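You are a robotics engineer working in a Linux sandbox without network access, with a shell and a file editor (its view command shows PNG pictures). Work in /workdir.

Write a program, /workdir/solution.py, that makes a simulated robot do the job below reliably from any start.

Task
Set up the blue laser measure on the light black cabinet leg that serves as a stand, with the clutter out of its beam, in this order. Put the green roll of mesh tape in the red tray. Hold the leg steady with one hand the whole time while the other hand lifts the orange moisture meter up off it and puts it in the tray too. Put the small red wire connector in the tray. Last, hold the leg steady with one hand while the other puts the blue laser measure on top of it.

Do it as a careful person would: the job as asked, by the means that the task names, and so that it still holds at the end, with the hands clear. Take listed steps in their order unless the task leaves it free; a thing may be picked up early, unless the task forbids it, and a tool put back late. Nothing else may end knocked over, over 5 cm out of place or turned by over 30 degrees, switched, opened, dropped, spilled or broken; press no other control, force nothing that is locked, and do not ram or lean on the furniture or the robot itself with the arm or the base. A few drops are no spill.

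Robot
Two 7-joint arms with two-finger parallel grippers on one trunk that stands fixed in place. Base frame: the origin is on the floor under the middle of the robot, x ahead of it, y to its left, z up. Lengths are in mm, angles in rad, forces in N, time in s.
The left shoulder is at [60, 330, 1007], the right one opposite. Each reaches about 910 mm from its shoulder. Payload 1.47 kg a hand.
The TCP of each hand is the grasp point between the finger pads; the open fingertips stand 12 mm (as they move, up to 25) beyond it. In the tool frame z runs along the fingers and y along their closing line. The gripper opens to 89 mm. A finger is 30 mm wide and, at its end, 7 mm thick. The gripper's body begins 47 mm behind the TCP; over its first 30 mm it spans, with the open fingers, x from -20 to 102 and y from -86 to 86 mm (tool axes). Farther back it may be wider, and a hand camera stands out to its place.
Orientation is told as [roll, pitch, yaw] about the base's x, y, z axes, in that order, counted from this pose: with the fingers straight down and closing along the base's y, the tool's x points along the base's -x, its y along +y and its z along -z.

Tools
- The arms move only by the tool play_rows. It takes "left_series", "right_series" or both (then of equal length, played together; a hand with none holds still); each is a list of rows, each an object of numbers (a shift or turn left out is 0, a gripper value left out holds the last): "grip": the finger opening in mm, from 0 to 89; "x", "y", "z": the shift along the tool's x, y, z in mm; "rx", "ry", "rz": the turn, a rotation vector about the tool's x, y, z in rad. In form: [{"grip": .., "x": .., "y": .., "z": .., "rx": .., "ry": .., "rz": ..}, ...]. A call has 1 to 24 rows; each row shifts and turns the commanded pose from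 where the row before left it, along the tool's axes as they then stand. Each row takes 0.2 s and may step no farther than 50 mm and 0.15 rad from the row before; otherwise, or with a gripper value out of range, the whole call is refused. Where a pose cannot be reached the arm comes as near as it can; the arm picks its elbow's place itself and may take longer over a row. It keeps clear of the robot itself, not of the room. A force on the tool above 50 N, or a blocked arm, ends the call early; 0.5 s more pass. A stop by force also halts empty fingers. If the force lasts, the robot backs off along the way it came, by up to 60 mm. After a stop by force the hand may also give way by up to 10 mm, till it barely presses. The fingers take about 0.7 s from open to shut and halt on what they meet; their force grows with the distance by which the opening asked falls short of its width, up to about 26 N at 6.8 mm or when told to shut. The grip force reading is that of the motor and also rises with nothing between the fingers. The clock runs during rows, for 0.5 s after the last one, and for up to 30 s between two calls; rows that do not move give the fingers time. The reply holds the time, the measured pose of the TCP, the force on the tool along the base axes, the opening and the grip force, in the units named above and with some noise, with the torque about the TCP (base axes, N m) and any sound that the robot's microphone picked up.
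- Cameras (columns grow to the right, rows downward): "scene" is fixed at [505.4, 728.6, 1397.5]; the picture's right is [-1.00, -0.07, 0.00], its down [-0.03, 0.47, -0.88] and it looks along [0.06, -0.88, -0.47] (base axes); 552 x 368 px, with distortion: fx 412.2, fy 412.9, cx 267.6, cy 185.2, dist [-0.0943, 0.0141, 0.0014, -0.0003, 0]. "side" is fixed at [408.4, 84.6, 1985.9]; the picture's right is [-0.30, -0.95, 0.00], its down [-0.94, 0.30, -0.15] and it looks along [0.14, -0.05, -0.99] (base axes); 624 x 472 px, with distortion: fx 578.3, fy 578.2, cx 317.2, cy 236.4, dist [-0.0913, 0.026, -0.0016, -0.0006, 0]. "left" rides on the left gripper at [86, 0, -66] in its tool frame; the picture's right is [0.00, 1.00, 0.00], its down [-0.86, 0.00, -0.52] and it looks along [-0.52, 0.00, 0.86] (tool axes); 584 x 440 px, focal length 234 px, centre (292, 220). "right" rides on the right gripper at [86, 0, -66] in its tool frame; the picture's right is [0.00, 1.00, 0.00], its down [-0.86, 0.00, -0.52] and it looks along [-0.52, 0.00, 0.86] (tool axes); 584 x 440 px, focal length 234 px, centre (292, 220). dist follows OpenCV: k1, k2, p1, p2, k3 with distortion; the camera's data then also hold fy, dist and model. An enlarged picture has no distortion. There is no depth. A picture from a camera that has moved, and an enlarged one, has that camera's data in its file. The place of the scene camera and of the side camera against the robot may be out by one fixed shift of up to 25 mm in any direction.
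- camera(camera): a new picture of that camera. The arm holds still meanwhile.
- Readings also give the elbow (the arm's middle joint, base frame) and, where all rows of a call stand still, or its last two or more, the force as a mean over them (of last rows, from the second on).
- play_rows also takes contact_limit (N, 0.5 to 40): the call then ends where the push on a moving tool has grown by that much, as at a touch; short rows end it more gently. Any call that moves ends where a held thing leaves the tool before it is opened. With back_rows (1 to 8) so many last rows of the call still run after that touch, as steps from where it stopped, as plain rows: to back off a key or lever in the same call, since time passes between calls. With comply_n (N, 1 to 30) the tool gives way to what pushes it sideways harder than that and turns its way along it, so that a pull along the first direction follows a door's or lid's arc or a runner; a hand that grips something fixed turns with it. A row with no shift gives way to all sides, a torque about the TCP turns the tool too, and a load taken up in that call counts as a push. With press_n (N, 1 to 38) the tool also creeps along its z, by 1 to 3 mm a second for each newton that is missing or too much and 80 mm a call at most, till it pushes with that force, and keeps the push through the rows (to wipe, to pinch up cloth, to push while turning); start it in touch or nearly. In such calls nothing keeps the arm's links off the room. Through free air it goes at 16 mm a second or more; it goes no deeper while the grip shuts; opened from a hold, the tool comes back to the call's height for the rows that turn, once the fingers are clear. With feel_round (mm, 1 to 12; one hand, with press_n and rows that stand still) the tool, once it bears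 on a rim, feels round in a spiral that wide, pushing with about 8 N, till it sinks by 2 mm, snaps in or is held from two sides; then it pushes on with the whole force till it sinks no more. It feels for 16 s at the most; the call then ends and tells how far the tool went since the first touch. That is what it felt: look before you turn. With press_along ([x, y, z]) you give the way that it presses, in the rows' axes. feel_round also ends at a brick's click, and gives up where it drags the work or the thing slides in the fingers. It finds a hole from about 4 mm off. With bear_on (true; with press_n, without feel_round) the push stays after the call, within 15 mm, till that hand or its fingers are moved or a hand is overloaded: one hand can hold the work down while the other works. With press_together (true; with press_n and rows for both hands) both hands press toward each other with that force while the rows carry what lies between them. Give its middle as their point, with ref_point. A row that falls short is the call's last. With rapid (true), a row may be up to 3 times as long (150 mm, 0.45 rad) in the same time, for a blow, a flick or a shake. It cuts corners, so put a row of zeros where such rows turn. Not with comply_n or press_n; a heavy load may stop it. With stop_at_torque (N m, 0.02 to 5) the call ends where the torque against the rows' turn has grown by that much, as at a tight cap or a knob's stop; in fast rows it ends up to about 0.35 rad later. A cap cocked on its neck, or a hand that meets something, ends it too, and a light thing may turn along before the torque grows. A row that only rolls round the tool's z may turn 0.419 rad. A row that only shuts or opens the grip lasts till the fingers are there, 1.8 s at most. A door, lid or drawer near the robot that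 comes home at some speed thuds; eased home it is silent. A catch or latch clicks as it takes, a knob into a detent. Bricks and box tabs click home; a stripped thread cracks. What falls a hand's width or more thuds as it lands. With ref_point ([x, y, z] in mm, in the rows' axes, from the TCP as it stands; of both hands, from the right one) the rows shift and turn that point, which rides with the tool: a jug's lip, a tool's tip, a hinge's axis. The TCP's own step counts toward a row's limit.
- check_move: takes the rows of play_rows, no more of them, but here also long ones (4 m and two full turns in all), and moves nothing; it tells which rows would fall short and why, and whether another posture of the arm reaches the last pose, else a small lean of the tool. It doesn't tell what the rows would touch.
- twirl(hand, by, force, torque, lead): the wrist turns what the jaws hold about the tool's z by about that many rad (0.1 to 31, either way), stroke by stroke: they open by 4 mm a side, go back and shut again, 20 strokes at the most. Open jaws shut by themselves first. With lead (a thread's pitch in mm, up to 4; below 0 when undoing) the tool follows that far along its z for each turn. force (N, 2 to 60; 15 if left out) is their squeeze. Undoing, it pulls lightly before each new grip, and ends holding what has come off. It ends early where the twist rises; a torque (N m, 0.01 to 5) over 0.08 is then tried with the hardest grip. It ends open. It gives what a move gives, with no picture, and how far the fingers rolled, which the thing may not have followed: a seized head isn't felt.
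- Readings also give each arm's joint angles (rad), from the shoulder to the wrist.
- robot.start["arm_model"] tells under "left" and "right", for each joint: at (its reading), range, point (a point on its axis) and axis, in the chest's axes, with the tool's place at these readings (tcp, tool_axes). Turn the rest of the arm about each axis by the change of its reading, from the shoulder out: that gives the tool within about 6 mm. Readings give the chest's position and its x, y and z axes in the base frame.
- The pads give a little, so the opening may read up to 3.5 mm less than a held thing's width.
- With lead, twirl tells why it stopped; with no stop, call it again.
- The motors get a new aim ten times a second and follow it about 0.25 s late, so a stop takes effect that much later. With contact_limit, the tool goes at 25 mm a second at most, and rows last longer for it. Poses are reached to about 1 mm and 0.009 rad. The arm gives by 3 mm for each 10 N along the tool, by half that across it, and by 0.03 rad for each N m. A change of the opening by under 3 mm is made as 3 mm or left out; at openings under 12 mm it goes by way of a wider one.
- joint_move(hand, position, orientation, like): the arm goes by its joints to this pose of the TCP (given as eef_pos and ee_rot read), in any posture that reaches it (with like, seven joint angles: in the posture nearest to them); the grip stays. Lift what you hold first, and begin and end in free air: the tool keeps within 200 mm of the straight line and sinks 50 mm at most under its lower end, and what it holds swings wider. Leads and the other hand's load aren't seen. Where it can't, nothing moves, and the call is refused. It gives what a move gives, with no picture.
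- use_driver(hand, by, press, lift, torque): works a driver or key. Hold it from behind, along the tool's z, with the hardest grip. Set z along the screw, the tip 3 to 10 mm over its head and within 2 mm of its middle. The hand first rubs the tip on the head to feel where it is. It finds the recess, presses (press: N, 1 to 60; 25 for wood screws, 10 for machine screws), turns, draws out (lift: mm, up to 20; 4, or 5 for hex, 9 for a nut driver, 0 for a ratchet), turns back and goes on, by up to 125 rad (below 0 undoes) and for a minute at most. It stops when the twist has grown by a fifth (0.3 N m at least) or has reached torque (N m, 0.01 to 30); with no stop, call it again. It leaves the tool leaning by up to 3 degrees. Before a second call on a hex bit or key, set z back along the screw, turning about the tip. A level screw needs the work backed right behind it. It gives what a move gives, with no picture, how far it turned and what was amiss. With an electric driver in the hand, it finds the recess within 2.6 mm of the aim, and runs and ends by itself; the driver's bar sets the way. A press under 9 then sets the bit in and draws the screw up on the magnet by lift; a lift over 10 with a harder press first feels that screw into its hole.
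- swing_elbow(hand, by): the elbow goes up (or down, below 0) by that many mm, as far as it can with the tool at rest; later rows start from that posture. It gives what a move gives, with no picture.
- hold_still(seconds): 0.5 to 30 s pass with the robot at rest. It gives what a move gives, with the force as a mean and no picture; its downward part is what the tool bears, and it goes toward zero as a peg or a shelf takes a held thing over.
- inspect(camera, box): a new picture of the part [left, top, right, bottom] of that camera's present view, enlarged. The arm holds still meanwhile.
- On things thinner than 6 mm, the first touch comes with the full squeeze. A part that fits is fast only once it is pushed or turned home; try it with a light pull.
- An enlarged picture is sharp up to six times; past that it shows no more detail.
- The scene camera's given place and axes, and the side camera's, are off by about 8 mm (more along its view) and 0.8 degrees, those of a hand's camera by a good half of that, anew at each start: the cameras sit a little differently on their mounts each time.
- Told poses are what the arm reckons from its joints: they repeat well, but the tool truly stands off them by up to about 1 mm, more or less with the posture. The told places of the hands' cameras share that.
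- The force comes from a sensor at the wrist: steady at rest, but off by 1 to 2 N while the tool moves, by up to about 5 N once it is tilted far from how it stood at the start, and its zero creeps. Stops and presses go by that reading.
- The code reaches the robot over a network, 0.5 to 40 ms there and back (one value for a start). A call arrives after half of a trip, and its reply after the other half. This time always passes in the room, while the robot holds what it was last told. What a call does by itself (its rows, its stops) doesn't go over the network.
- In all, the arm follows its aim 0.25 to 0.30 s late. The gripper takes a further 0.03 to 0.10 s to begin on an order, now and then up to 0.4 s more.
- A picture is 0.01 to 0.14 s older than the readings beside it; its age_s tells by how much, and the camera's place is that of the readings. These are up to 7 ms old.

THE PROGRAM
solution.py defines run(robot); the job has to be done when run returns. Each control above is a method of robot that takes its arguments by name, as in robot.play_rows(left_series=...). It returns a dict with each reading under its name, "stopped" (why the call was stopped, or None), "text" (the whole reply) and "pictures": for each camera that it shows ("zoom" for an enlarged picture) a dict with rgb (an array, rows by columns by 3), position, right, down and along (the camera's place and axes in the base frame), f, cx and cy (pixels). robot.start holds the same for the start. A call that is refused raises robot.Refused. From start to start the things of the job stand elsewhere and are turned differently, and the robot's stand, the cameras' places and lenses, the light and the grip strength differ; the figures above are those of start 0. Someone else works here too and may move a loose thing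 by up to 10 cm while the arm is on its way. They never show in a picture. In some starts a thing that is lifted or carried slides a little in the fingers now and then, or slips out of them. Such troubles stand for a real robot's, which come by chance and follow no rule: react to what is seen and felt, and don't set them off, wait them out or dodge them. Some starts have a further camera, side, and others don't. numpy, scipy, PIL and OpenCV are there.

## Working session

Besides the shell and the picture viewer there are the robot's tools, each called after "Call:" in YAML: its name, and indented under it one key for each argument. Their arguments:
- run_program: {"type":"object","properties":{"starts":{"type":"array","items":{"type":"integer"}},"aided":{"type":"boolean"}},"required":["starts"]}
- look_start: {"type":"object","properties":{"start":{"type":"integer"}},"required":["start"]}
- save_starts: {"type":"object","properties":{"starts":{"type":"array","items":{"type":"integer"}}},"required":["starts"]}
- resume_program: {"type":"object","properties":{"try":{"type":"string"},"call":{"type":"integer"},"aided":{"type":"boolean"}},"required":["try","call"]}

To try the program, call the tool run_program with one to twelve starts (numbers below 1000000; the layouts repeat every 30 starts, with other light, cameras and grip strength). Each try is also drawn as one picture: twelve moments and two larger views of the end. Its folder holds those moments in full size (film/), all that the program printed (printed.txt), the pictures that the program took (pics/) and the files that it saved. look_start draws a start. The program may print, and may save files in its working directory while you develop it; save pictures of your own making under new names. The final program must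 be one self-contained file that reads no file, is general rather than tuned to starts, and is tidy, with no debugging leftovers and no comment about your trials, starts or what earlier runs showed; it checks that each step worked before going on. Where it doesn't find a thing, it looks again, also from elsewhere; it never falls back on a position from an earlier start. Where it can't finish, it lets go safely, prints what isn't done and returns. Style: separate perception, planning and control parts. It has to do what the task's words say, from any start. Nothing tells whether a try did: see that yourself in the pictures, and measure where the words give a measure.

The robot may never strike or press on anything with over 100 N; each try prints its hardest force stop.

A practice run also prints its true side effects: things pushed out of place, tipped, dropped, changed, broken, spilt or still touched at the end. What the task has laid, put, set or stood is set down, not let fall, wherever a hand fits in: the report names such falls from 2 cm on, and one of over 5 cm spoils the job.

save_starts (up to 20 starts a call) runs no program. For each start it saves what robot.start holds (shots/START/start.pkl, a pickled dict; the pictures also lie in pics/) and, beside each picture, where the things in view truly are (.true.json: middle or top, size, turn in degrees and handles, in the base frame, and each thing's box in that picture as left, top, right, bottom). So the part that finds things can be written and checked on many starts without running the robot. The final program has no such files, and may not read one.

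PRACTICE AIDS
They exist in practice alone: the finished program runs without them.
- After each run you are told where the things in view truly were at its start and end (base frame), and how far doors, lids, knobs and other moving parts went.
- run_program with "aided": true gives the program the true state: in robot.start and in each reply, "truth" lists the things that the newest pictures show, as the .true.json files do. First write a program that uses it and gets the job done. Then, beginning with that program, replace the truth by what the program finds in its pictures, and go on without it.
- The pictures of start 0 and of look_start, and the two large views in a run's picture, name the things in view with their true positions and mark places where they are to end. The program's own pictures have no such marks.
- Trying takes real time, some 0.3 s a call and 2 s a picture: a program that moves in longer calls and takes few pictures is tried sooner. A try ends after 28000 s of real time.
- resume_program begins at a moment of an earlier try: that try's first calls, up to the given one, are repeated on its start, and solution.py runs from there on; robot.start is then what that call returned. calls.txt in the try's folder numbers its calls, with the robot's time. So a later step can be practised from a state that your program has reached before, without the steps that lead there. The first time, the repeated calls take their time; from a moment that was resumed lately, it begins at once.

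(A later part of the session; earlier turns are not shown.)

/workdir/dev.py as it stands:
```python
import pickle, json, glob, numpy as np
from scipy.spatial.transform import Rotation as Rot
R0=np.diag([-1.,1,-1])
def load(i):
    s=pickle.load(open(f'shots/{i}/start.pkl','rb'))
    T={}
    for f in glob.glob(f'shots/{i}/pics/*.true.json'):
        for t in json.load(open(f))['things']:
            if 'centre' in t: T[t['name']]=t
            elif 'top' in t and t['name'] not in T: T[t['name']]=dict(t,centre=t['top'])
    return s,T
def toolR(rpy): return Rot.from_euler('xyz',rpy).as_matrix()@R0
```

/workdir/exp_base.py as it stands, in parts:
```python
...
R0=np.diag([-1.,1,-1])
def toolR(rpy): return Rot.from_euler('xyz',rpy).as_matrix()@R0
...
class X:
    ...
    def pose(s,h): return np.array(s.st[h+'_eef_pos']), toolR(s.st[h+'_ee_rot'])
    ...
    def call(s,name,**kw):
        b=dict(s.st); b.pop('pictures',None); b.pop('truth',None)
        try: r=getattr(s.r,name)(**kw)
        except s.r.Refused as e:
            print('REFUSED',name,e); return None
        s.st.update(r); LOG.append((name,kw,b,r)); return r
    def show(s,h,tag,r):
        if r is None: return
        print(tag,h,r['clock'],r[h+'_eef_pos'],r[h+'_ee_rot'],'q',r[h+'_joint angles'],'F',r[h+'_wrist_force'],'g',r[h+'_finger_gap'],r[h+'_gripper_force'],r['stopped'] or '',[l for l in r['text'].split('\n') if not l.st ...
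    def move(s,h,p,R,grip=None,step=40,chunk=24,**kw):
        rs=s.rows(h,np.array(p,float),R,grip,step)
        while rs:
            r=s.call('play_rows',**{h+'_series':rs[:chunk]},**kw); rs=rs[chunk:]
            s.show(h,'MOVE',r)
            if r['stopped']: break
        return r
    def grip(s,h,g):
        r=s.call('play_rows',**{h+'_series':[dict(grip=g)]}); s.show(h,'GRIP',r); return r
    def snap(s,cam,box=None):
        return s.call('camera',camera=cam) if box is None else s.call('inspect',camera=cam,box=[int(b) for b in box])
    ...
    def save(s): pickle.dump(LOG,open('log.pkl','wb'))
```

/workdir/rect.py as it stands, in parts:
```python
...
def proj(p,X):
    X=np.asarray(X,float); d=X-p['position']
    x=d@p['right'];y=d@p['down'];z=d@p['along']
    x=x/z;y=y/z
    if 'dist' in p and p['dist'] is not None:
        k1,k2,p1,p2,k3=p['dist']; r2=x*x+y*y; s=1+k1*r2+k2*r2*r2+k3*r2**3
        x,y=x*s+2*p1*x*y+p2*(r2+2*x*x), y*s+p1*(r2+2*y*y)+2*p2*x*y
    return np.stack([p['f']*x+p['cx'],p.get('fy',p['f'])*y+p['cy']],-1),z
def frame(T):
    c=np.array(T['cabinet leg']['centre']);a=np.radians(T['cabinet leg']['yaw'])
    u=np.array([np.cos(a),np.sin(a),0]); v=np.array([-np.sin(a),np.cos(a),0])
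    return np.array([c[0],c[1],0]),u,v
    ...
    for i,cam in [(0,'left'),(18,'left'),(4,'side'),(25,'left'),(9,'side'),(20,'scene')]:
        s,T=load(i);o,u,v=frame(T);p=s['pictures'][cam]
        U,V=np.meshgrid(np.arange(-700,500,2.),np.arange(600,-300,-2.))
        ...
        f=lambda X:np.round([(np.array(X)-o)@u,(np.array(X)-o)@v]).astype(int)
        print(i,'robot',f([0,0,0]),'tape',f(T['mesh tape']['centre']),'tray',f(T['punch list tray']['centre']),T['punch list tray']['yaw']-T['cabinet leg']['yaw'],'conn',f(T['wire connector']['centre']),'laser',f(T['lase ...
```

```bash
cd /workdir; head -32 runs/004_start10/printed.txt | cut -c1-200; cat > gr.py <<'E'
from rect import *
L=pickle.load(open('runs/004_start10/log.pkl','rb'))
ims=[]
for name,kw,b,r in L:
    if name=='inspect':
        p=r['pictures']['zoom']; P=np.array(b['left_eef_pos']);R=toolR(b['left_ee_rot'])
        d=R.T@(P-p['position']); ax=0 if abs(d[1])>abs(d[0]) else 1
        big=len(ims)==6; s=0.35 if not big else 0.7
        A,Z=np.meshgrid((np.arange(600)-300)*s,(np.arange(600)-500)*s)
        X=P+A[...,None]*R[:,ax]+Z[...,None]*R[:,2]
        px,z=proj(p,X)
        im=cv2.remap(p['rgb'][:,:,::-1],px[...,0].astype('f4'),px[...,1].astype('f4'),cv2.INTER_LINEAR)
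        im=(255*(im/255.)**0.8).astype('u1')
        st=20 if not big else 50
        for a in range(-400,400,st):
            c=(255,200,0) if a else (0,255,255)
            k=int(round(a/s+300)); cv2.line(im,(k,0),(k,600),c,1); cv2.putText(im,str(a),(k+2,595),0,0.35,(0,0,255))
            k=int(round(a/s+500)); cv2.line(im,(0,k),(600,k),c,1); cv2.putText(im,str(a),(2,k-2),0,0.35,(0,0,255))
        cv2.putText(im,f"{'xy'[ax]} g{b['left_finger_gap']} d{np.linalg.norm(d):.0f}",(40,20),0,0.6,(0,0,255),2)
        ims.append(im)
cv2.imwrite('v/a.png',np.vstack([np.hstack(ims[:3]),np.hstack(ims[3:6])]))
cv2.imwrite('v/b.png',ims[6])
E
python3 gr.py
```

```text
MOVE left 1.2 [399.9, 170.3, 1099.8] [0.002, 0.004, 0.0] q [0.623, -0.342, -0.148, 1.998, -0.049, 1.485, -2.655] F [0.5, 0.0, 0.3] g 88.8 0.0  []
MOVE left 2.2 [410.5, 179.7, 1066.4] [0.126, 0.026, 0.227] q [0.585, -0.25, -0.112, 1.998, -0.106, 1.494, -2.424] F [-0.6, -0.7, -0.3] g 88.8 0.1  []
MOVE left 3.3 [420.5, 189.3, 1033.4] [0.251, 0.03, 0.45] q [0.557, -0.133, -0.094, 1.97, -0.143, 1.524, -2.21] F [-0.5, 0.1, -0.3] g 88.8 0.1  []
MOVE left 4.2 [431.3, 199.7, 1000.8] [0.381, -0.003, 0.67] q [0.536, 0.002, -0.094, 1.918, -0.168, 1.564, -1.998] F [-0.5, 0.3, 0.4] g 88.8 0.0  []
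GRIP left 5.0 [431.1, 199.3, 1000.5] [0.382, -0.003, 0.667] q [0.538, 0.003, -0.093, 1.918, -0.169, 1.566, -1.998] F [-0.7, -0.1, 0.1] g 88.8 0.0  []
GRIP left 6.4 [431.0, 199.3, 1000.5] [0.382, -0.003, 0.667] q [0.538, 0.003, -0.093, 1.918, -0.169, 1.566, -1.998] F [-0.5, 0.0, 0.3] g 0.0 14.3  []
MOVE left 7.6 [431.0, 199.6, 999.9] [0.354, -0.138, 1.007] q [0.532, 0.0, -0.089, 1.923, -0.169, 1.559, -1.634] F [0.0, -0.4, 0.1] g 0.0 14.9  []
MOVE left 8.7 [430.9, 199.7, 1000.1] [0.293, -0.253, 1.358] q [0.527, 0.005, -0.086, 1.916, -0.168, 1.567, -1.272] F [-0.3, 0.0, 0.0] g 0.0 14.4  []
MOVE left 9.9 [430.2, 199.9, 1000.1] [0.182, -0.339, 1.728] q [0.524, 0.0, -0.08, 1.922, -0.168, 1.566, -0.909] F [-0.2, -0.2, 0.3] g 0.0 14.2  []
MOVE left 11.1 [429.3, 200.4, 999.6] [0.051, -0.382, 2.11] q [0.518, 0.002, -0.077, 1.922, -0.166, 1.567, -0.55] F [0.1, 0.1, 0.4] g 0.0 13.7  []
MOVE left 11.8 [429.3, 200.4, 999.5] [-0.002, -0.386, 2.243] q [0.517, 0.002, -0.075, 1.922, -0.168, 1.567, -0.426] F [-0.3, -0.4, 0.1] g 0.0 14.9  []
GRIP left 13.2 [429.2, 200.2, 999.5] [-0.002, -0.386, 2.243] q [0.518, 0.002, -0.075, 1.922, -0.168, 1.567, -0.426] F [-0.4, -0.5, -0.1] g 88.8 0.1  []
GRIP left 14.4 [429.2, 200.2, 999.5] [-0.002, -0.386, 2.243] q [0.518, 0.002, -0.075, 1.922, -0.168, 1.567, -0.426] F [-0.3, -0.6, -0.1] g 60.0 0.0  []
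GRIP left 15.4 [429.2, 200.2, 999.5] [-0.002, -0.386, 2.243] q [0.518, 0.002, -0.075, 1.922, -0.168, 1.567, -0.426] F [-0.2, -0.6, 0.0] g 38.0 0.1  []
GRIP left 16.6 [429.2, 200.2, 999.5] [-0.002, -0.386, 2.243] q [0.518, 0.002, -0.075, 1.922, -0.168, 1.567, -0.426] F [-0.3, -0.5, 0.0] g 0.0 18.5  []
MOVE left 17.8 [415.2, 200.3, 1024.3] [0.033, -0.194, 1.901] q [0.524, -0.211, -0.091, 2.077, -0.136, 1.435, -0.771] F [-0.4, -0.5, -0.1] g 0.0 18.7  []
MOVE left 19.0 [400.0, 200.1, 1049.8] [0.0, 0.002, 1.571] q [0.559, -0.398, -0.161, 2.189, -0.063, 1.346, -1.147] F [0.0, 0.1, 0.2] g 0.0 19.0  []
MOVE left 20.2 [400.2, 200.2, 1050.3] [0.0, 0.003, 1.961] q [0.529, -0.396, -0.138, 2.189, -0.052, 1.346, -0.764] F [0.3, -0.2, 0.3] g 0.0 19.0  []
MOVE left 21.3 [400.4, 200.1, 1050.2] [0.0, 0.002, 2.353] q [0.459, -0.394, -0.079, 2.189, -0.031, 1.344, -0.394] F [0.1, -0.4, 0.3] g 0.0 18.4  []
MOVE left 22.5 [400.5, 200.0, 1050.2] [0.0, 0.002, 2.742] q [0.391, -0.391, -0.023, 2.189, -0.009, 1.342, -0.028] F [0.0, -0.6, 0.5] g 0.0 18.8  []
MOVE left 23.4 [400.2, 200.3, 1050.1] [-0.001, 0.004, 3.002] q [0.346, -0.393, 0.016, 2.189, 0.003, 1.342, 0.22] F [0.2, -0.3, 0.1] g 0.0 18.0  []
SWING left 25.4 [400.5, 200.2, 1050.2] [-0.001, 0.004, 3.0] q [1.74, -0.873, -0.922, 2.136, -0.661, 1.616, 0.859] F [0.2, -0.7, -0.2] g 0.0 18.9  []
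ZERO left 27.0 [400.2, 200.1, 1050.1] [-0.003, 0.005, 3.0] q [1.737, -0.871, -0.922, 2.138, -0.66, 1.614, 0.859] F [0.0, -0.6, -0.2] g 0.0 18.6  []
ZERO left 28.5 [400.3, 200.1, 1050.1] [-0.001, 0.005, 3.0] q [1.737, -0.871, -0.922, 2.138, -0.66, 1.614, 0.859] F [0.1, -0.8, 0.1] g 0.0 18.8  []
ZERO left 30.1 [400.2, 200.1, 1050.1] [-0.001, 0.005, 3.0] q [1.737, -0.871, -0.922, 2.138, -0.66, 1.614, 0.859] F [0.1, -0.7, -0.1] g 0.0 18.6  []
WIG left 31.6 [400.1, 199.8, 1050.2] [-0.001, 0.002, 3.0] q [1.74, -0.871, -0.922, 2.136, -0.66, 1.616, 0.859] F [0.0, -0.7, 0.2] g 0.0 18.9  []
WIG left 32.9 [400.1, 200.0, 1049.9] [-0.001, 0.004, 3.0] q [1.728, -0.86, -0.918, 2.138, -0.651, 1.607, 0.85] F [0.1, 0.1, -0.1] g 0.0 18.9  []
SWING left 34.6 [400.1, 199.6, 1050.0] [-0.002, 0.0, 3.0] q [0.773, -0.417, -0.333, 2.183, -0.136, 1.358, 0.354] F [0.4, -0.6, 0.1] g 0.0 18.9  []
WIG left 35.9 [400.5, 200.3, 1050.0] [-0.002, 0.0, 3.0] q [0.761, -0.415, -0.325, 2.185, -0.134, 1.354, 0.349] F [0.3, -0.5, -0.2] g 0.0 18.7  []
WIG left 37.3 [400.5, 200.2, 1049.4] [-0.002, 0.0, 3.0] q [0.749, -0.414, -0.314, 2.187, -0.129, 1.353, 0.346] F [0.1, -0.3, -0.2] g 0.0 19.1  []
JM right 40.7 [420.2, -400.1, 1099.2] [0.0, 0.0, 2.997] q [-0.168, -0.37, -0.021, 2.028, -0.007, 1.484, -0.04] F [-0.1, 0.1, 0.3] g 88.8 0.0  []
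clock: 40.7
```

View /workdir/v/a.png

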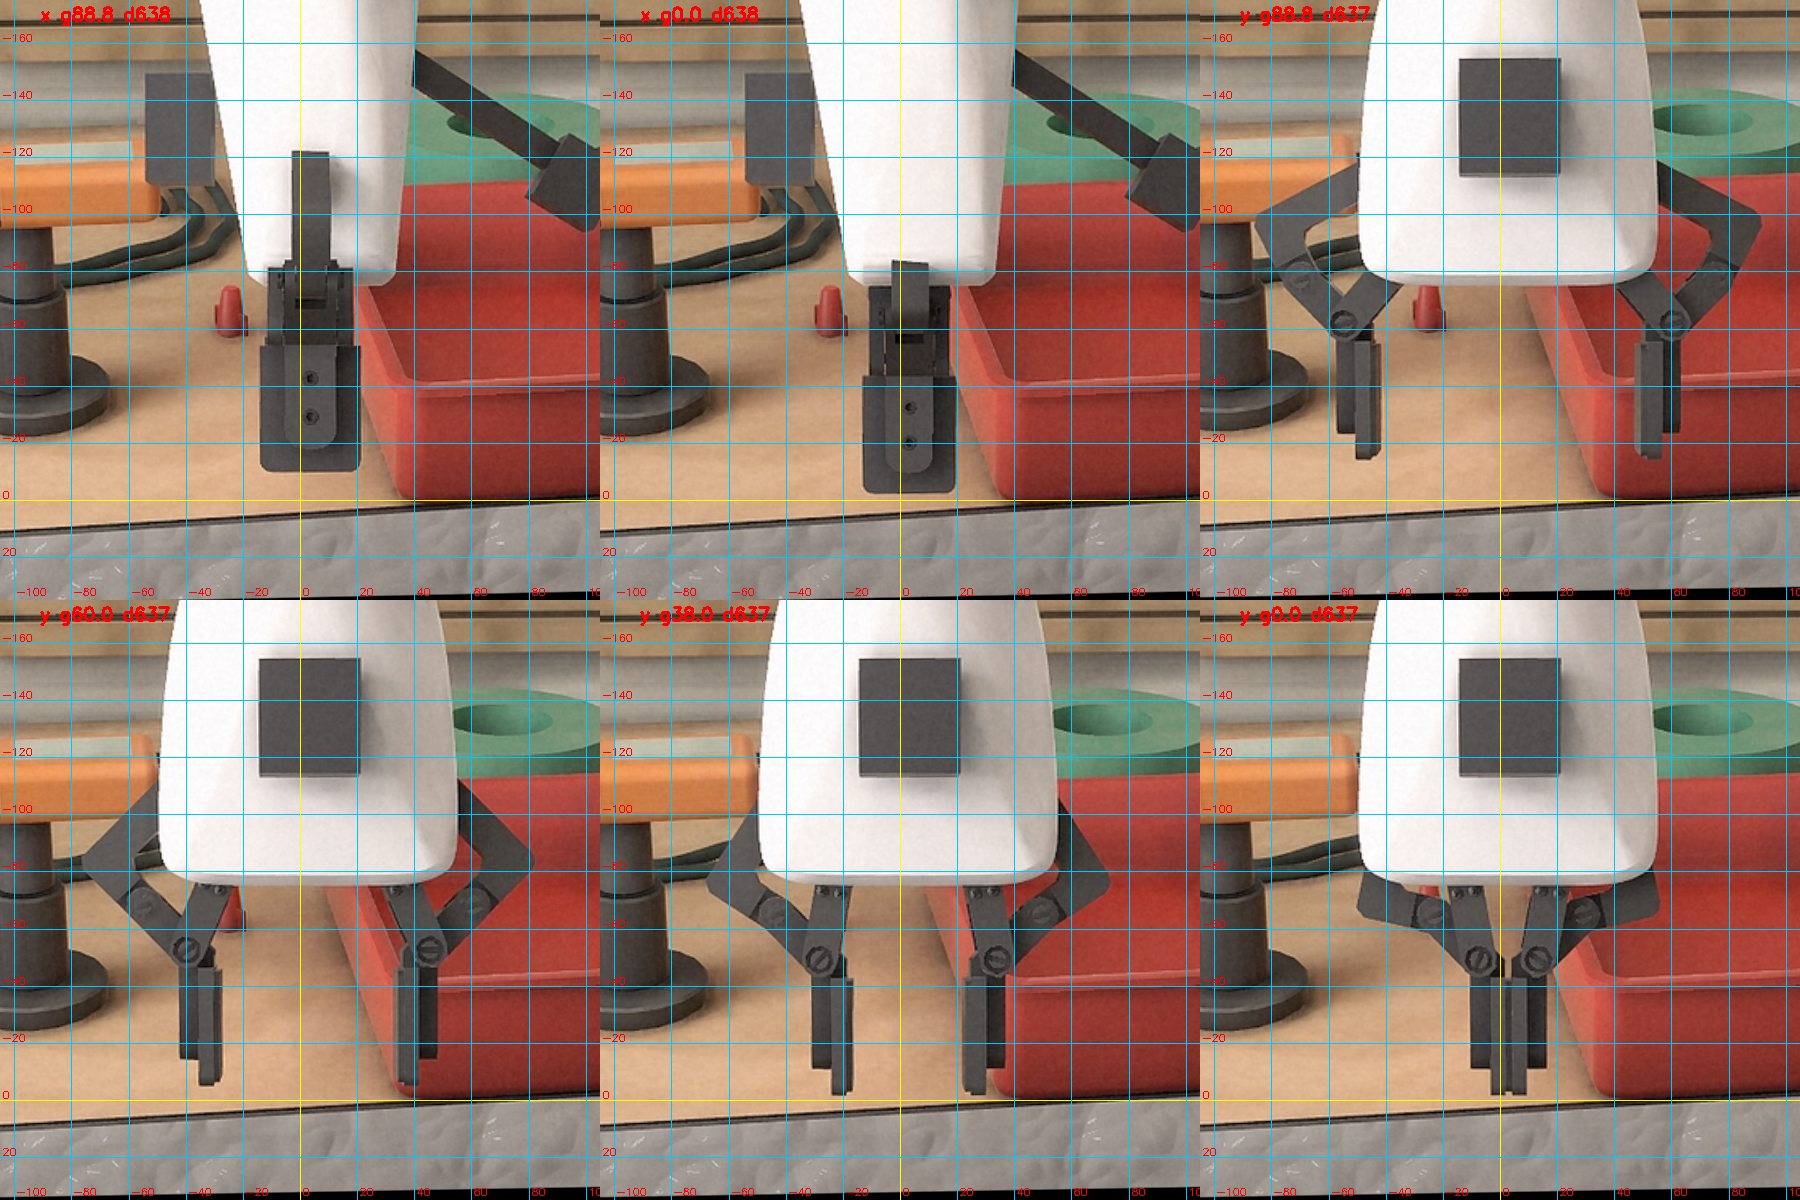

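```bash
cd /workdir; cat > fg.py <<'E'
from rect import *
L=pickle.load(open('runs/004_start10/log.pkl','rb'))
ims=[]
for name,kw,b,r in L:
    if name=='camera' and kw['camera']=='left':
        p=r['pictures']['left']; P=np.array(b['left_eef_pos']);R=toolR(b['left_ee_rot']); g=b['left_finger_gap']
        print(r['text'], R.T@(p['position']-P), R.T@p['along'])
        im=p['rgb'][:,:,::-1]; im=(255*(im/255.)**0.6).astype('u1'); S=2
        im=cv2.resize(im,None,fx=S,fy=S,interpolation=cv2.INTER_CUBIC)
        tip=np.interp(g,[0,38,60,89],[25,25,21.5,12])
        for sg in(-1,1):
            for y in (g/2,g/2+7):
                X=np.array([[-15,sg*y,tip],[15,sg*y,tip],[15,sg*y,tip-41],[-15,sg*y,tip-41]])@R.T+P
                px,_=proj(p,X); cv2.polylines(im,[np.round((px+.5)*S-.5).astype('i4')],True,(0,255,0),1)
        ims.append(im[440:,150:-150])
cv2.imwrite('v/a.png',np.vstack([np.hstack(ims[:2]),np.hstack(ims[2:4])]))
E
python3 fg.py
```

```text
taken [ 86.6119202   -0.57190702 -66.50013685] [-0.51784612 -0.00108062  0.85540382]
taken [ 86.6119202   -0.57190702 -66.50013685] [-0.51784612 -0.00108062  0.85540382]
taken [ 86.6119202   -0.57190702 -66.50013685] [-0.51784612 -0.00108062  0.85540382]
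taken [ 86.6119202   -0.57190702 -66.50013685] [-0.51791861 -0.00114283  0.8554334 ]
```

View /workdir/v/a.png

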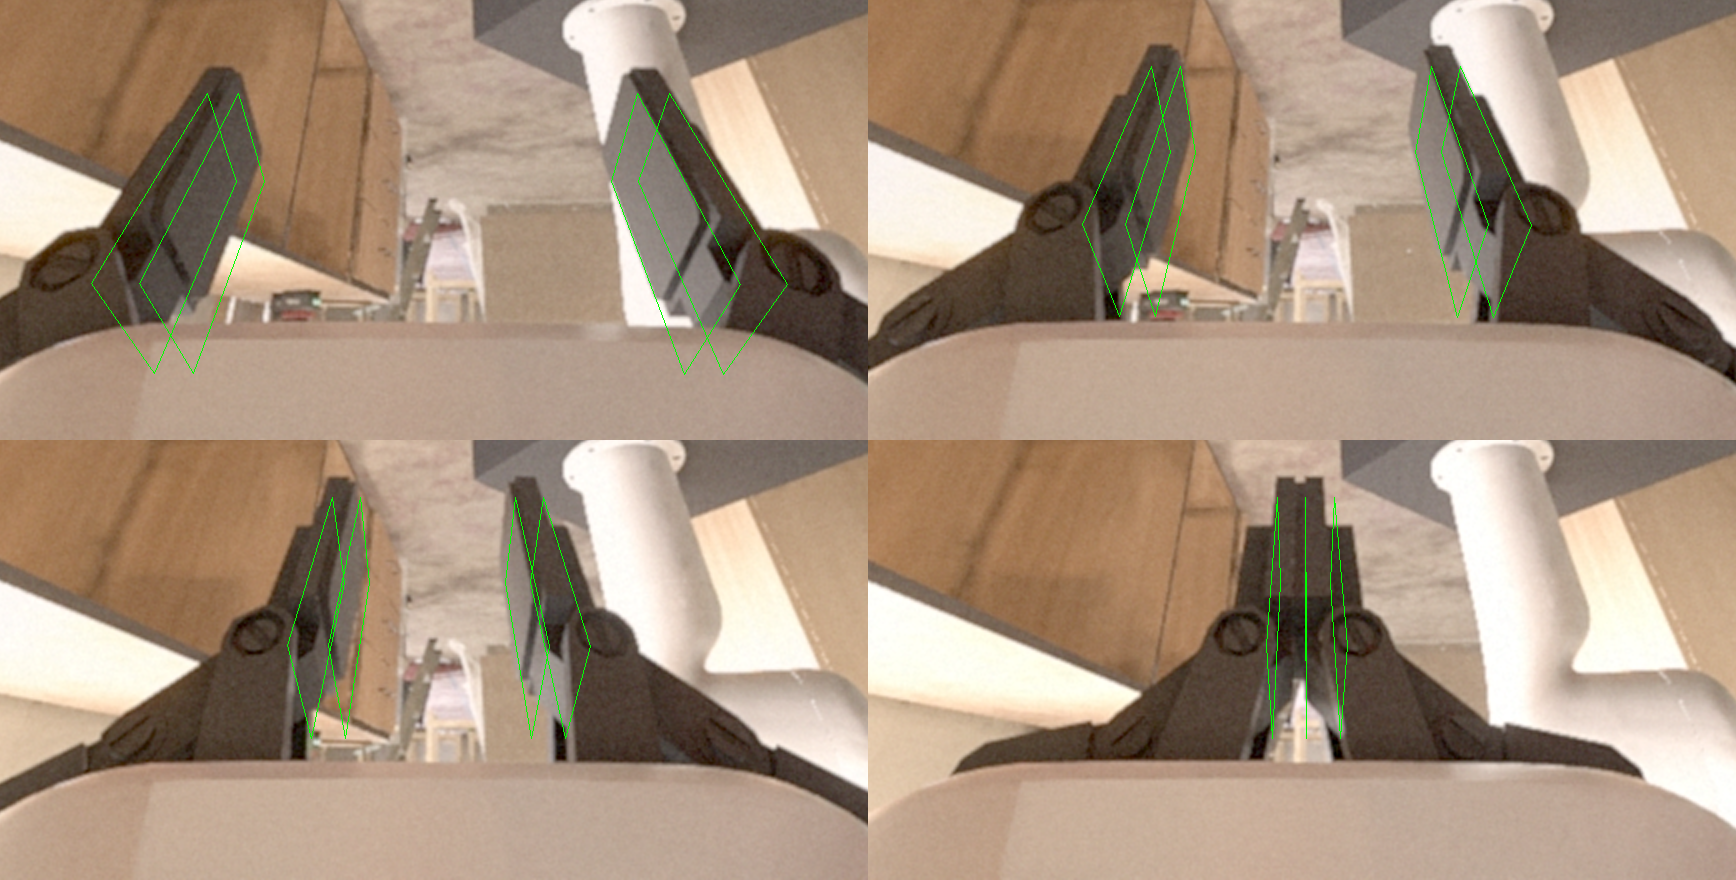

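```bash
cd /workdir; cat > col.py <<'E'
from rect import *
np.set_printoptions(precision=2,suppress=True,linewidth=200)
def hsv(rgb):
    return cv2.cvtColor(rgb.astype('f4')/255,cv2.COLOR_RGB2HSV)
D={k:[] for k in('tape','tray','meter','laser','bench','leg')}
for i in range(40):
    s,T=load(i)
    for cam in('left','scene','side'):
        p=s['pictures'][cam]; H=hsv(cv2.GaussianBlur(p['rgb'],(0,0),0.7))
        H[...,0]=(H[...,0]+60)%360-60
        def patch(name,r,dz=0,off=(0,0,0)):
            c=np.array(T[name]['centre'])+[0,0,dz]+off; px,z=proj(p,c); k=int(r*p['f']/z)+1
            u,v=np.round(px).astype(int)
            return H[max(0,v-k):max(0,v+k),max(0,u-k):max(0,u+k)].reshape(-1,3)
        for key,name,r,f in[('tape','mesh tape',60,lambda a:(a[:,0]>90)&(a[:,0]<190)&(a[:,1]>.2)),('tray','punch list tray',90,lambda a:(abs(a[:,0])<15)&(a[:,1]>.4)),('meter','moisture meter',45,lambda a:(abs(a[:,0]-25)<15)&(a[:,1]>.62)),('laser','laser measure',50,lambda a:(abs(a[:,0]-215)<30)&(a[:,1]>.2))]:
            a=patch(name,r); a=a[f(a)]
            if len(a)>40: D[key].append(np.percentile(a,[10,50,90],axis=0).T.ravel())
        a=patch('laser measure',110); a=a[(abs(a[:,0]-28)<20)&(a[:,2]>.3)]
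        if len(a)>40: D['bench'].append(np.percentile(a,[10,50,95],axis=0).T.ravel())
        a=patch('cabinet leg',30,-30); a=a[a[:,2]<.35]
        if len(a)>40: D['leg'].append(np.percentile(a,[10,50,90],axis=0).T.ravel())
for k,v in D.items():
    v=np.array(v); print(k,len(v)); print(np.percentile(v,[0,5,50,95,100],axis=0))
E
python3 col.py
```

```text
tape 101
[[ 91.11 100.   108.27   0.22   0.27   0.29   0.19   0.33   0.35]
 [ 96.77 113.79 125.45   0.24   0.28   0.32   0.23   0.38   0.41]
 [110.53 127.5  135.     0.27   0.32   0.37   0.3    0.45   0.49]
 [126.   139.5  143.57   0.29   0.36   0.41   0.4    0.53   0.57]
 [137.42 146.51 151.21   0.31   0.38   0.43   0.42   0.56   0.61]]
tray 120
[[ 1.46  3.89  4.88  0.51  0.6   0.68  0.29  0.4   0.44]
 [ 3.3   4.28  5.4   0.59  0.7   0.73  0.34  0.44  0.52]
 [ 4.29  5.13  6.43  0.72  0.76  0.8   0.43  0.55  0.63]
 [ 5.11  5.9   8.33  0.77  0.8   0.83  0.53  0.69  0.8 ]
 [ 5.79  6.6  11.46  0.79  0.81  0.86  0.56  0.73  0.84]]
meter 120
[[14.67 20.   21.53  0.63  0.67  0.7   0.28  0.59  0.65]
 [15.86 21.49 22.23  0.64  0.7   0.73  0.44  0.66  0.74]
 [21.59 22.98 24.    0.65  0.71  0.76  0.58  0.79  0.88]
 [22.94 24.14 25.79  0.66  0.75  0.78  0.72  0.93  0.99]
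 [24.   25.38 27.02  0.67  0.75  0.8   0.85  0.99  1.  ]]
laser 120
[[204.4  206.18 207.91   0.21   0.26   0.33   0.19   0.31   0.37]
 [206.35 209.36 211.99   0.22   0.28   0.37   0.23   0.37   0.46]
 [209.45 211.62 214.69   0.25   0.35   0.42   0.33   0.46   0.56]
 [211.92 213.85 218.82   0.3    0.44   0.51   0.44   0.56   0.7 ]
 [213.45 217.14 222.     0.32   0.48   0.55   0.53   0.67   0.81]]
bench 120
[[23.08 25.05 26.14  0.07  0.33  0.36  0.38  0.54  0.65]
 [23.78 27.06 28.38  0.15  0.37  0.41  0.44  0.63  0.74]
 [27.89 29.31 30.73  0.37  0.41  0.46  0.58  0.76  0.85]
 [30.49 31.77 36.45  0.45  0.47  0.71  0.72  0.9   1.  ]
 [34.14 35.17 46.67  0.5   0.51  0.74  0.79  1.    1.  ]]
leg 117
[[ 10.    20.    22.56   0.02   0.06   0.29   0.11   0.15   0.22]
 [ 15.98  22.5   26.48   0.09   0.15   0.32   0.12   0.17   0.25]
 [ 21.78  26.25  30.     0.18   0.25   0.44   0.16   0.21   0.28]
 [ 25.82  30.4   38.     0.25   0.36   0.54   0.24   0.28   0.32]
 [ 30.    45.   180.     0.34   0.4    0.59   0.27   0.29   0.33]]
```

```bash
cd /workdir; cat > p0.py <<'E'
from dev import *
import cv2
from scipy.optimize import least_squares
from scipy.ndimage import map_coordinates
np.set_printoptions(precision=2,suppress=True,linewidth=200)
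COL={'green':((85,170),(.16,1),(.12,1)),'red':((-15,13),(.5,1),(.15,1)),'orange':((14,29),(.58,1),(.25,1)),'blue':((190,235),(.17,1),(.12,1))}
class View:
    def __init__(s,p):
        rgb=p['rgb']; s.K=np.array([[p['f'],0,p['cx']],[0,p.get('fy',p['f']),p['cy']],[0,0,1]])
        if p.get('dist') is not None: rgb=cv2.undistort(rgb,s.K,np.array(p['dist'],float))
        s.rgb=rgb; s.p=np.array(p['position'],float); s.R=Rot.from_matrix(np.stack([p['right'],p['down'],p['along']],1)).as_matrix()
        s.hsv=cv2.cvtColor(cv2.GaussianBlur(rgb.astype('f4')/255,(0,0),.6),cv2.COLOR_RGB2HSV); s.hsv[...,0]=(s.hsv[...,0]+60)%360-60
        s.c={}
    def mask(s,c):
        if c=='dark': return ((s.hsv[...,2]<.42)).astype('u1')
        return cv2.inRange(s.hsv,*[np.array(a,'f4') for a in zip(*COL[c])])//255
    def sdf(s,c):
        if c not in s.c:
            m=s.mask(c); m=cv2.morphologyEx(m,cv2.MORPH_OPEN,np.ones((2,2),'u1'),anchor=(0,0)) if 0 else m
            a=cv2.distanceTransform(1-m,cv2.DIST_L2,5); b=cv2.distanceTransform(m,cv2.DIST_L2,5)
            s.c[c]=cv2.GaussianBlur(np.where(m>0,.5-b,a-.5).astype('f4'),(0,0),.7)
        return s.c[c]
    def proj(s,X,d=np.zeros(6)):
        Y=((X-s.p)@s.R-d[:3])@Rot.from_rotvec(d[3:]).as_matrix(); Y=Y@s.K.T
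        return Y[:,:2]/Y[:,2:]
def ring(r,z,n=32): a=np.arange(n)*2*np.pi/n; return np.c_[r*np.cos(a),r*np.sin(a),np.full(n,z)]
def rrect(l,w,r,z):
    a=np.radians([0,30,60,90]); o=[]
    for k,(sx,sy) in enumerate([(1,1),(-1,1),(-1,-1),(1,-1)]):
        o.append(np.c_[sx*(l/2-r)+r*np.cos(a+k*np.pi/2),sy*(w/2-r)+r*np.sin(a+k*np.pi/2),np.full(4,z)])
    return np.vstack(o)
def rbox(l,w,h,r):
    return np.vstack([rrect(l-2*r*(1-np.cos(a)),w-2*r*(1-np.cos(a)),max(r*np.cos(a),.01),s*(h/2-r+r*np.sin(a))) for a in np.radians([0,45,90]) for s in(-1,1)])
def shapes(d):
    return {'mesh tape':('green',np.vstack([ring(d[0],-25),ring(d[0],25)]),[0,0,0]),
     'punch list tray':('red',np.vstack([rrect(d[1],d[2],d[3],30),rrect(d[1],d[2],d[3],25),rrect(d[4],d[5],d[6],-30)]),[0,0,0]),
     'moisture meter':('orange',rbox(d[7],d[8],28,d[9]),[-7.5,0,0]),
     'laser measure':('blue',rbox(d[10],d[11],30,d[9]),[0,0,0])}
def world(t,V,off): return (V+off)@Rot.from_euler('z',t['yaw'],degrees=True).as_matrix().T+t['centre']
def outline(v,X,d,step=3):
    px=v.proj(X,d); h=cv2.convexHull(px.astype('f4'),returnPoints=False)[:,0]; j=np.roll(h,-1)
    L=np.linalg.norm(px[h]-px[j],axis=1); c=np.r_[0,np.cumsum(L)]; s=np.arange(0,c[-1],step); k=np.searchsorted(c,s,'right')-1; w=(s-c[k])/L[k]
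    return h[k],j[k],w[:,None]
def samp(im,px): return map_coordinates(im,px[:,::-1].T,order=1,mode='nearest')
D0=np.array([60,260,180,12,250,170,12,130,55,6,125,55.])
def fitcam(v,T,D,d=None,sig=(5,.008)):
    d=np.zeros(6) if d is None else d
    S=shapes(D)
    for sc in(6,3,1.5,.8):
        it=[]
        for n,(c,V,off) in S.items():
            X=world(T[n],V,off)
            if (((X-v.p)@v.R)[:,2]<20).any(): continue
            a,b,w=outline(v,X,d); P=X[a]*(1-w)+X[b]*w; px=v.proj(P,d)
            ok=(px>2).all(1)&(px<np.array(v.rgb.shape[1::-1])-3).all(1); ok&=abs(samp(v.sdf(c),px))<3*sc
            it.append((c,P[ok]))
        f=lambda d:np.r_[np.concatenate([samp(v.sdf(c),v.proj(P,d)) for c,P in it]),d[:3]/sig[0],d[3:]/sig[1]]
        r=least_squares(f,d,loss='cauchy',f_scale=sc,x_scale=[1,1,1,.003,.003,.003],diff_step=None,max_nfev=15); d=r.x
    return d,np.median(abs(r.fun))
if __name__=='__main__':
    Vs=[(i,View(s['pictures']['left']),T) for i in range(40) for s,T in [load(i)]]
    D=D0.copy(); ds={i:None for i in range(40)}
    for rnd in range(3):
        for i,v,T in Vs: ds[i],e=fitcam(v,T,D,ds[i])
        it=[]
        S=shapes(D)
        for i,v,T in Vs:
            for n,(c,V,off) in S.items():
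                X=world(T[n],V,off);a,b,w=outline(v,X,ds[i]);px=v.proj(X[a]*(1-w)+X[b]*w,ds[i])
                ok=(px>2).all(1)&(px<np.array(v.rgb.shape[1::-1])-3).all(1); ok&=abs(samp(v.sdf(c),px))<4
                it.append((i,v,T,n,a[ok],b[ok],w[ok]))
        def f(D):
            S=shapes(D);o=[]
            for i,v,T,n,a,b,w in it:
                c,V,off=S[n];X=world(T[n],V,off); o.append(samp(v.sdf(c),v.proj(X[a]*(1-w)+X[b]*w,ds[i])))
            return np.concatenate(o)
        r=least_squares(f,D,loss='cauchy',f_scale=.8,max_nfev=10); D=r.x; print(D,np.median(abs(r.fun)))
    A=np.array([ds[i] for i in range(40)]); A2=A*[1,1,1,57.3,57.3,57.3]; print(A2[:12]); print(A2.mean(0),A2.std(0))
    pickle.dump((D,ds),open('cal0.pkl','wb'))
    ims=[]
    for i,v,T in Vs[:6]:
        im=v.rgb[:,:,::-1].copy(); im=cv2.resize(im,None,fx=2,fy=2)
        for n,(c,V,off) in shapes(D).items():
            px=v.proj(world(T[n],V,off),ds[i]); h=cv2.convexHull(np.round(px*2+.5).astype('i4')); cv2.polylines(im,[h],True,(255,255,0),1)
        ims.append(im[100:700,:800])
    cv2.imwrite('v/a.png',np.vstack([np.hstack(ims[:2]),np.hstack(ims[2:4])]))
E
time python3 p0.py
```

```text
[ 65.94 260.2  180.82  14.5  250.17 170.19   9.25 130.6   57.75   9.71 117.85  44.96] 0.5793315
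[ 68.52 260.73 182.    15.64 249.99 169.75   8.35 132.04  59.48  11.86 117.93  45.03] 0.5637352
[ 70.22 261.55 182.99  16.19 249.72 169.11   7.7  132.17  59.91  12.17 117.41  43.74] 0.50857234
[[ -4.14  -2.33  11.62   0.18   0.63  -0.12]
 [ -0.14  -2.34  13.    -0.42   0.25  -0.02]
 [  0.87  -0.42   0.87  -0.71   0.75   0.01]
 [ -2.04   0.71   5.36  -0.26   0.07   0.83]
 [ -0.97  -0.49   5.63   0.8    0.25   1.14]
 [ -7.97  -0.09   2.61  -0.66   1.14   0.01]
 [ -1.61  -1.54  12.01  -0.82   0.71   0.36]
 [ -7.1   -3.56  -1.97  -1.14   2.4    2.37]
 [ -2.1   -1.58  13.29  -0.56   0.6   -0.25]
 [-10.27   0.22  19.55  -0.41   0.02  -0.21]
 [ -4.3    5.79   2.11  -0.59  -0.06  -0.29]
 [ -2.55  -0.62   2.36  -0.44  -0.15   0.59]]
[-3.61 -0.71  6.45 -0.34  0.4   0.29] [3.24 1.7  6.17 0.4  0.62 0.7 ]
real	0m8.661s
user	0m11.225s
sys	0m0.440s
```

View /workdir/v/a.png

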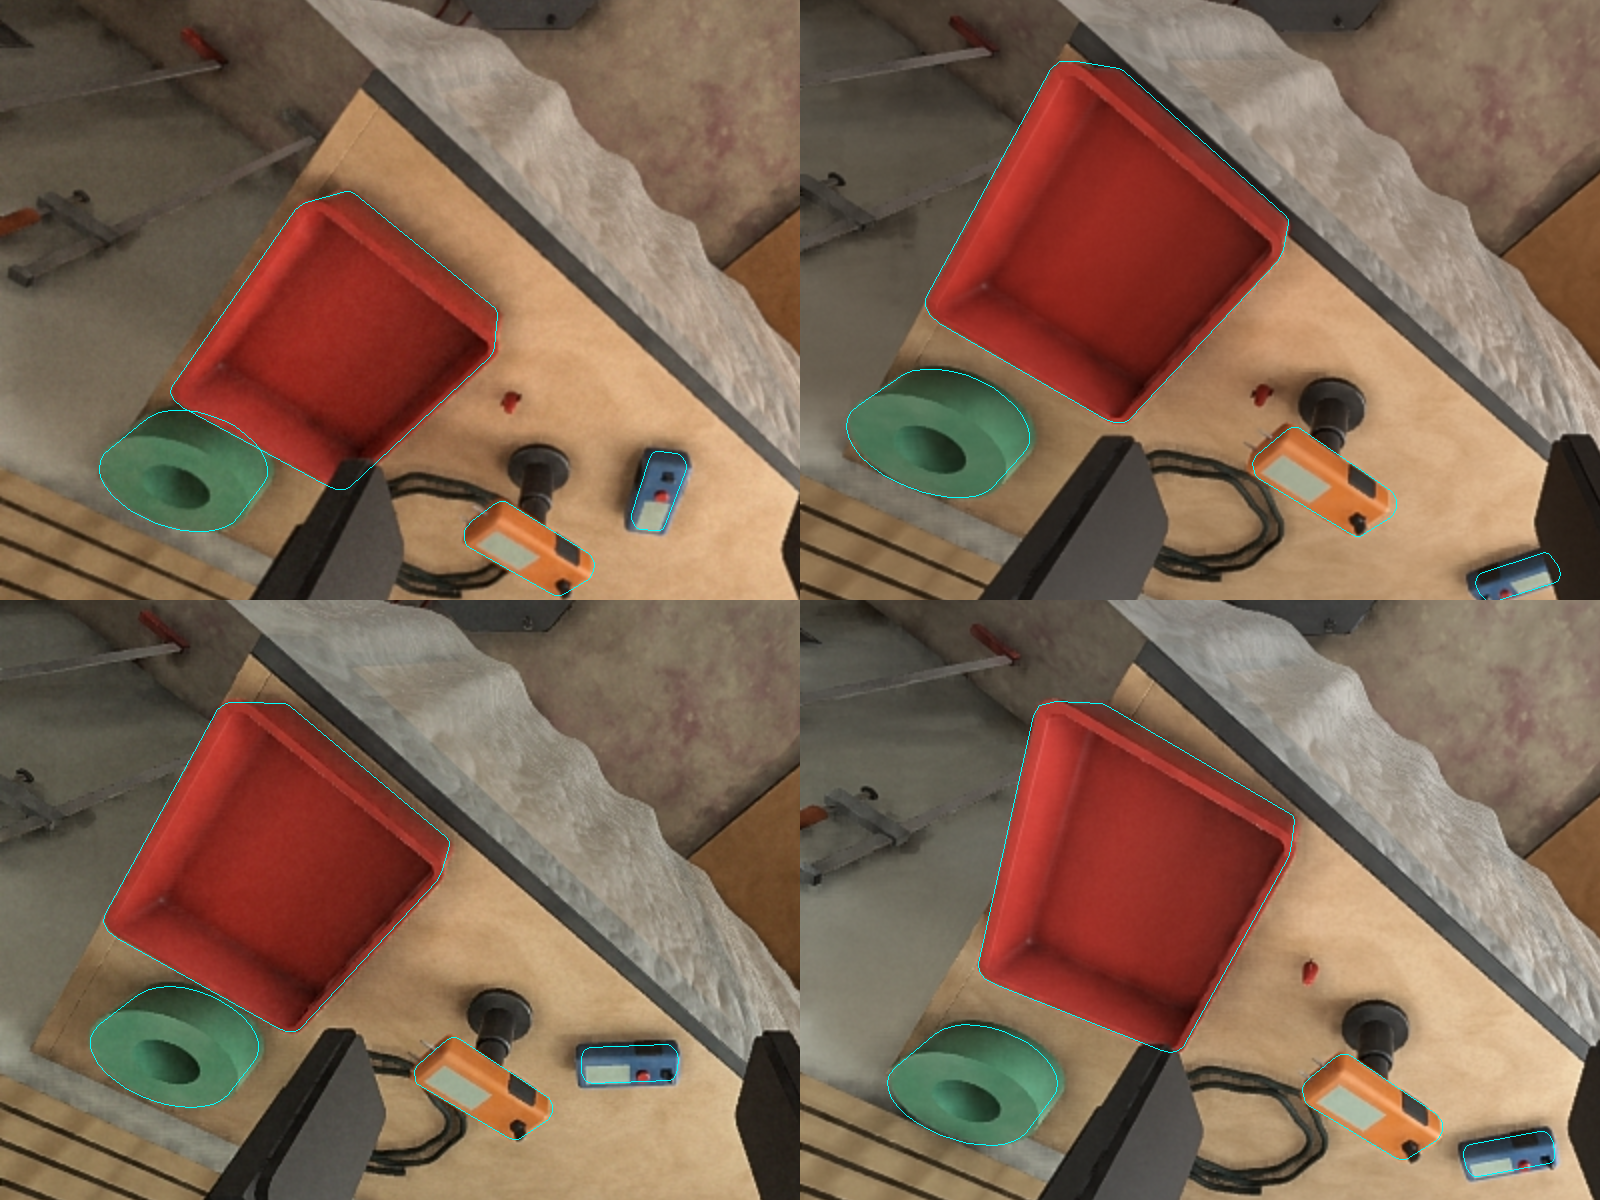

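```bash
cd /workdir; cat exp_base.py > solution.py; cat >> solution.py <<'E'
def orient(az,tilt):
    return Rot.from_euler('z',az).as_matrix()@Rot.from_euler('y',-tilt).as_matrix()@np.diag([1.,-1,-1])
def lookpose(P,az,tilt,dist):
    R=orient(az,tilt); d=R@np.array([-0.25,0,0.97]); c=np.array(P)-dist*d
    return c-R@np.array([86,0,-66.]),R
def rpy(R): return [float(a) for a in Rot.from_matrix(R@R0.T).as_euler('xyz')]
def run(robot):
    x=X(robot)
    T={t['name']:np.array(t['centre']) for t in robot.start['truth'] if 'centre' in t}
    for h,y in (('left',330),('right',-330)):
        p,R=x.pose(h); p[2]=1130; x.move(h,p,R)
        q=np.array([400,y*.9,1120.])
        r=x.call('joint_move',hand=h,position=list(map(float,q)),orientation=rpy(orient(0,0.3)),like=[0,0,0,1.6,0,1.6,0]); x.show(h,'JM',r)
    for h,y,names in (('left',330,['laser measure','cabinet leg','wire connector','punch list tray']),('right',-330,['mesh tape','punch list tray','cabinet leg'])):
        for n in names:
            P=T[n]; az=np.arctan2(P[1]-y,P[0]-60); r=np.hypot(P[1]-y,P[0]-60)
            t=np.clip((r-500)/450,0.15,0.8)
            for daz,dt,dist in((0,0,270),(0.5,0.3,250)):
                p,R=lookpose(P,az+daz,t+dt,dist); p[2]=max(p[2],1085)
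                x.move(h,p,R); x.snap(h)
        x.grip(h,40); x.snap(h); x.grip(h,89)
        x.move(h,[400,y*.9,1120.],orient(0,0.3))
    x.save()
E
```

```text
(no output)
```

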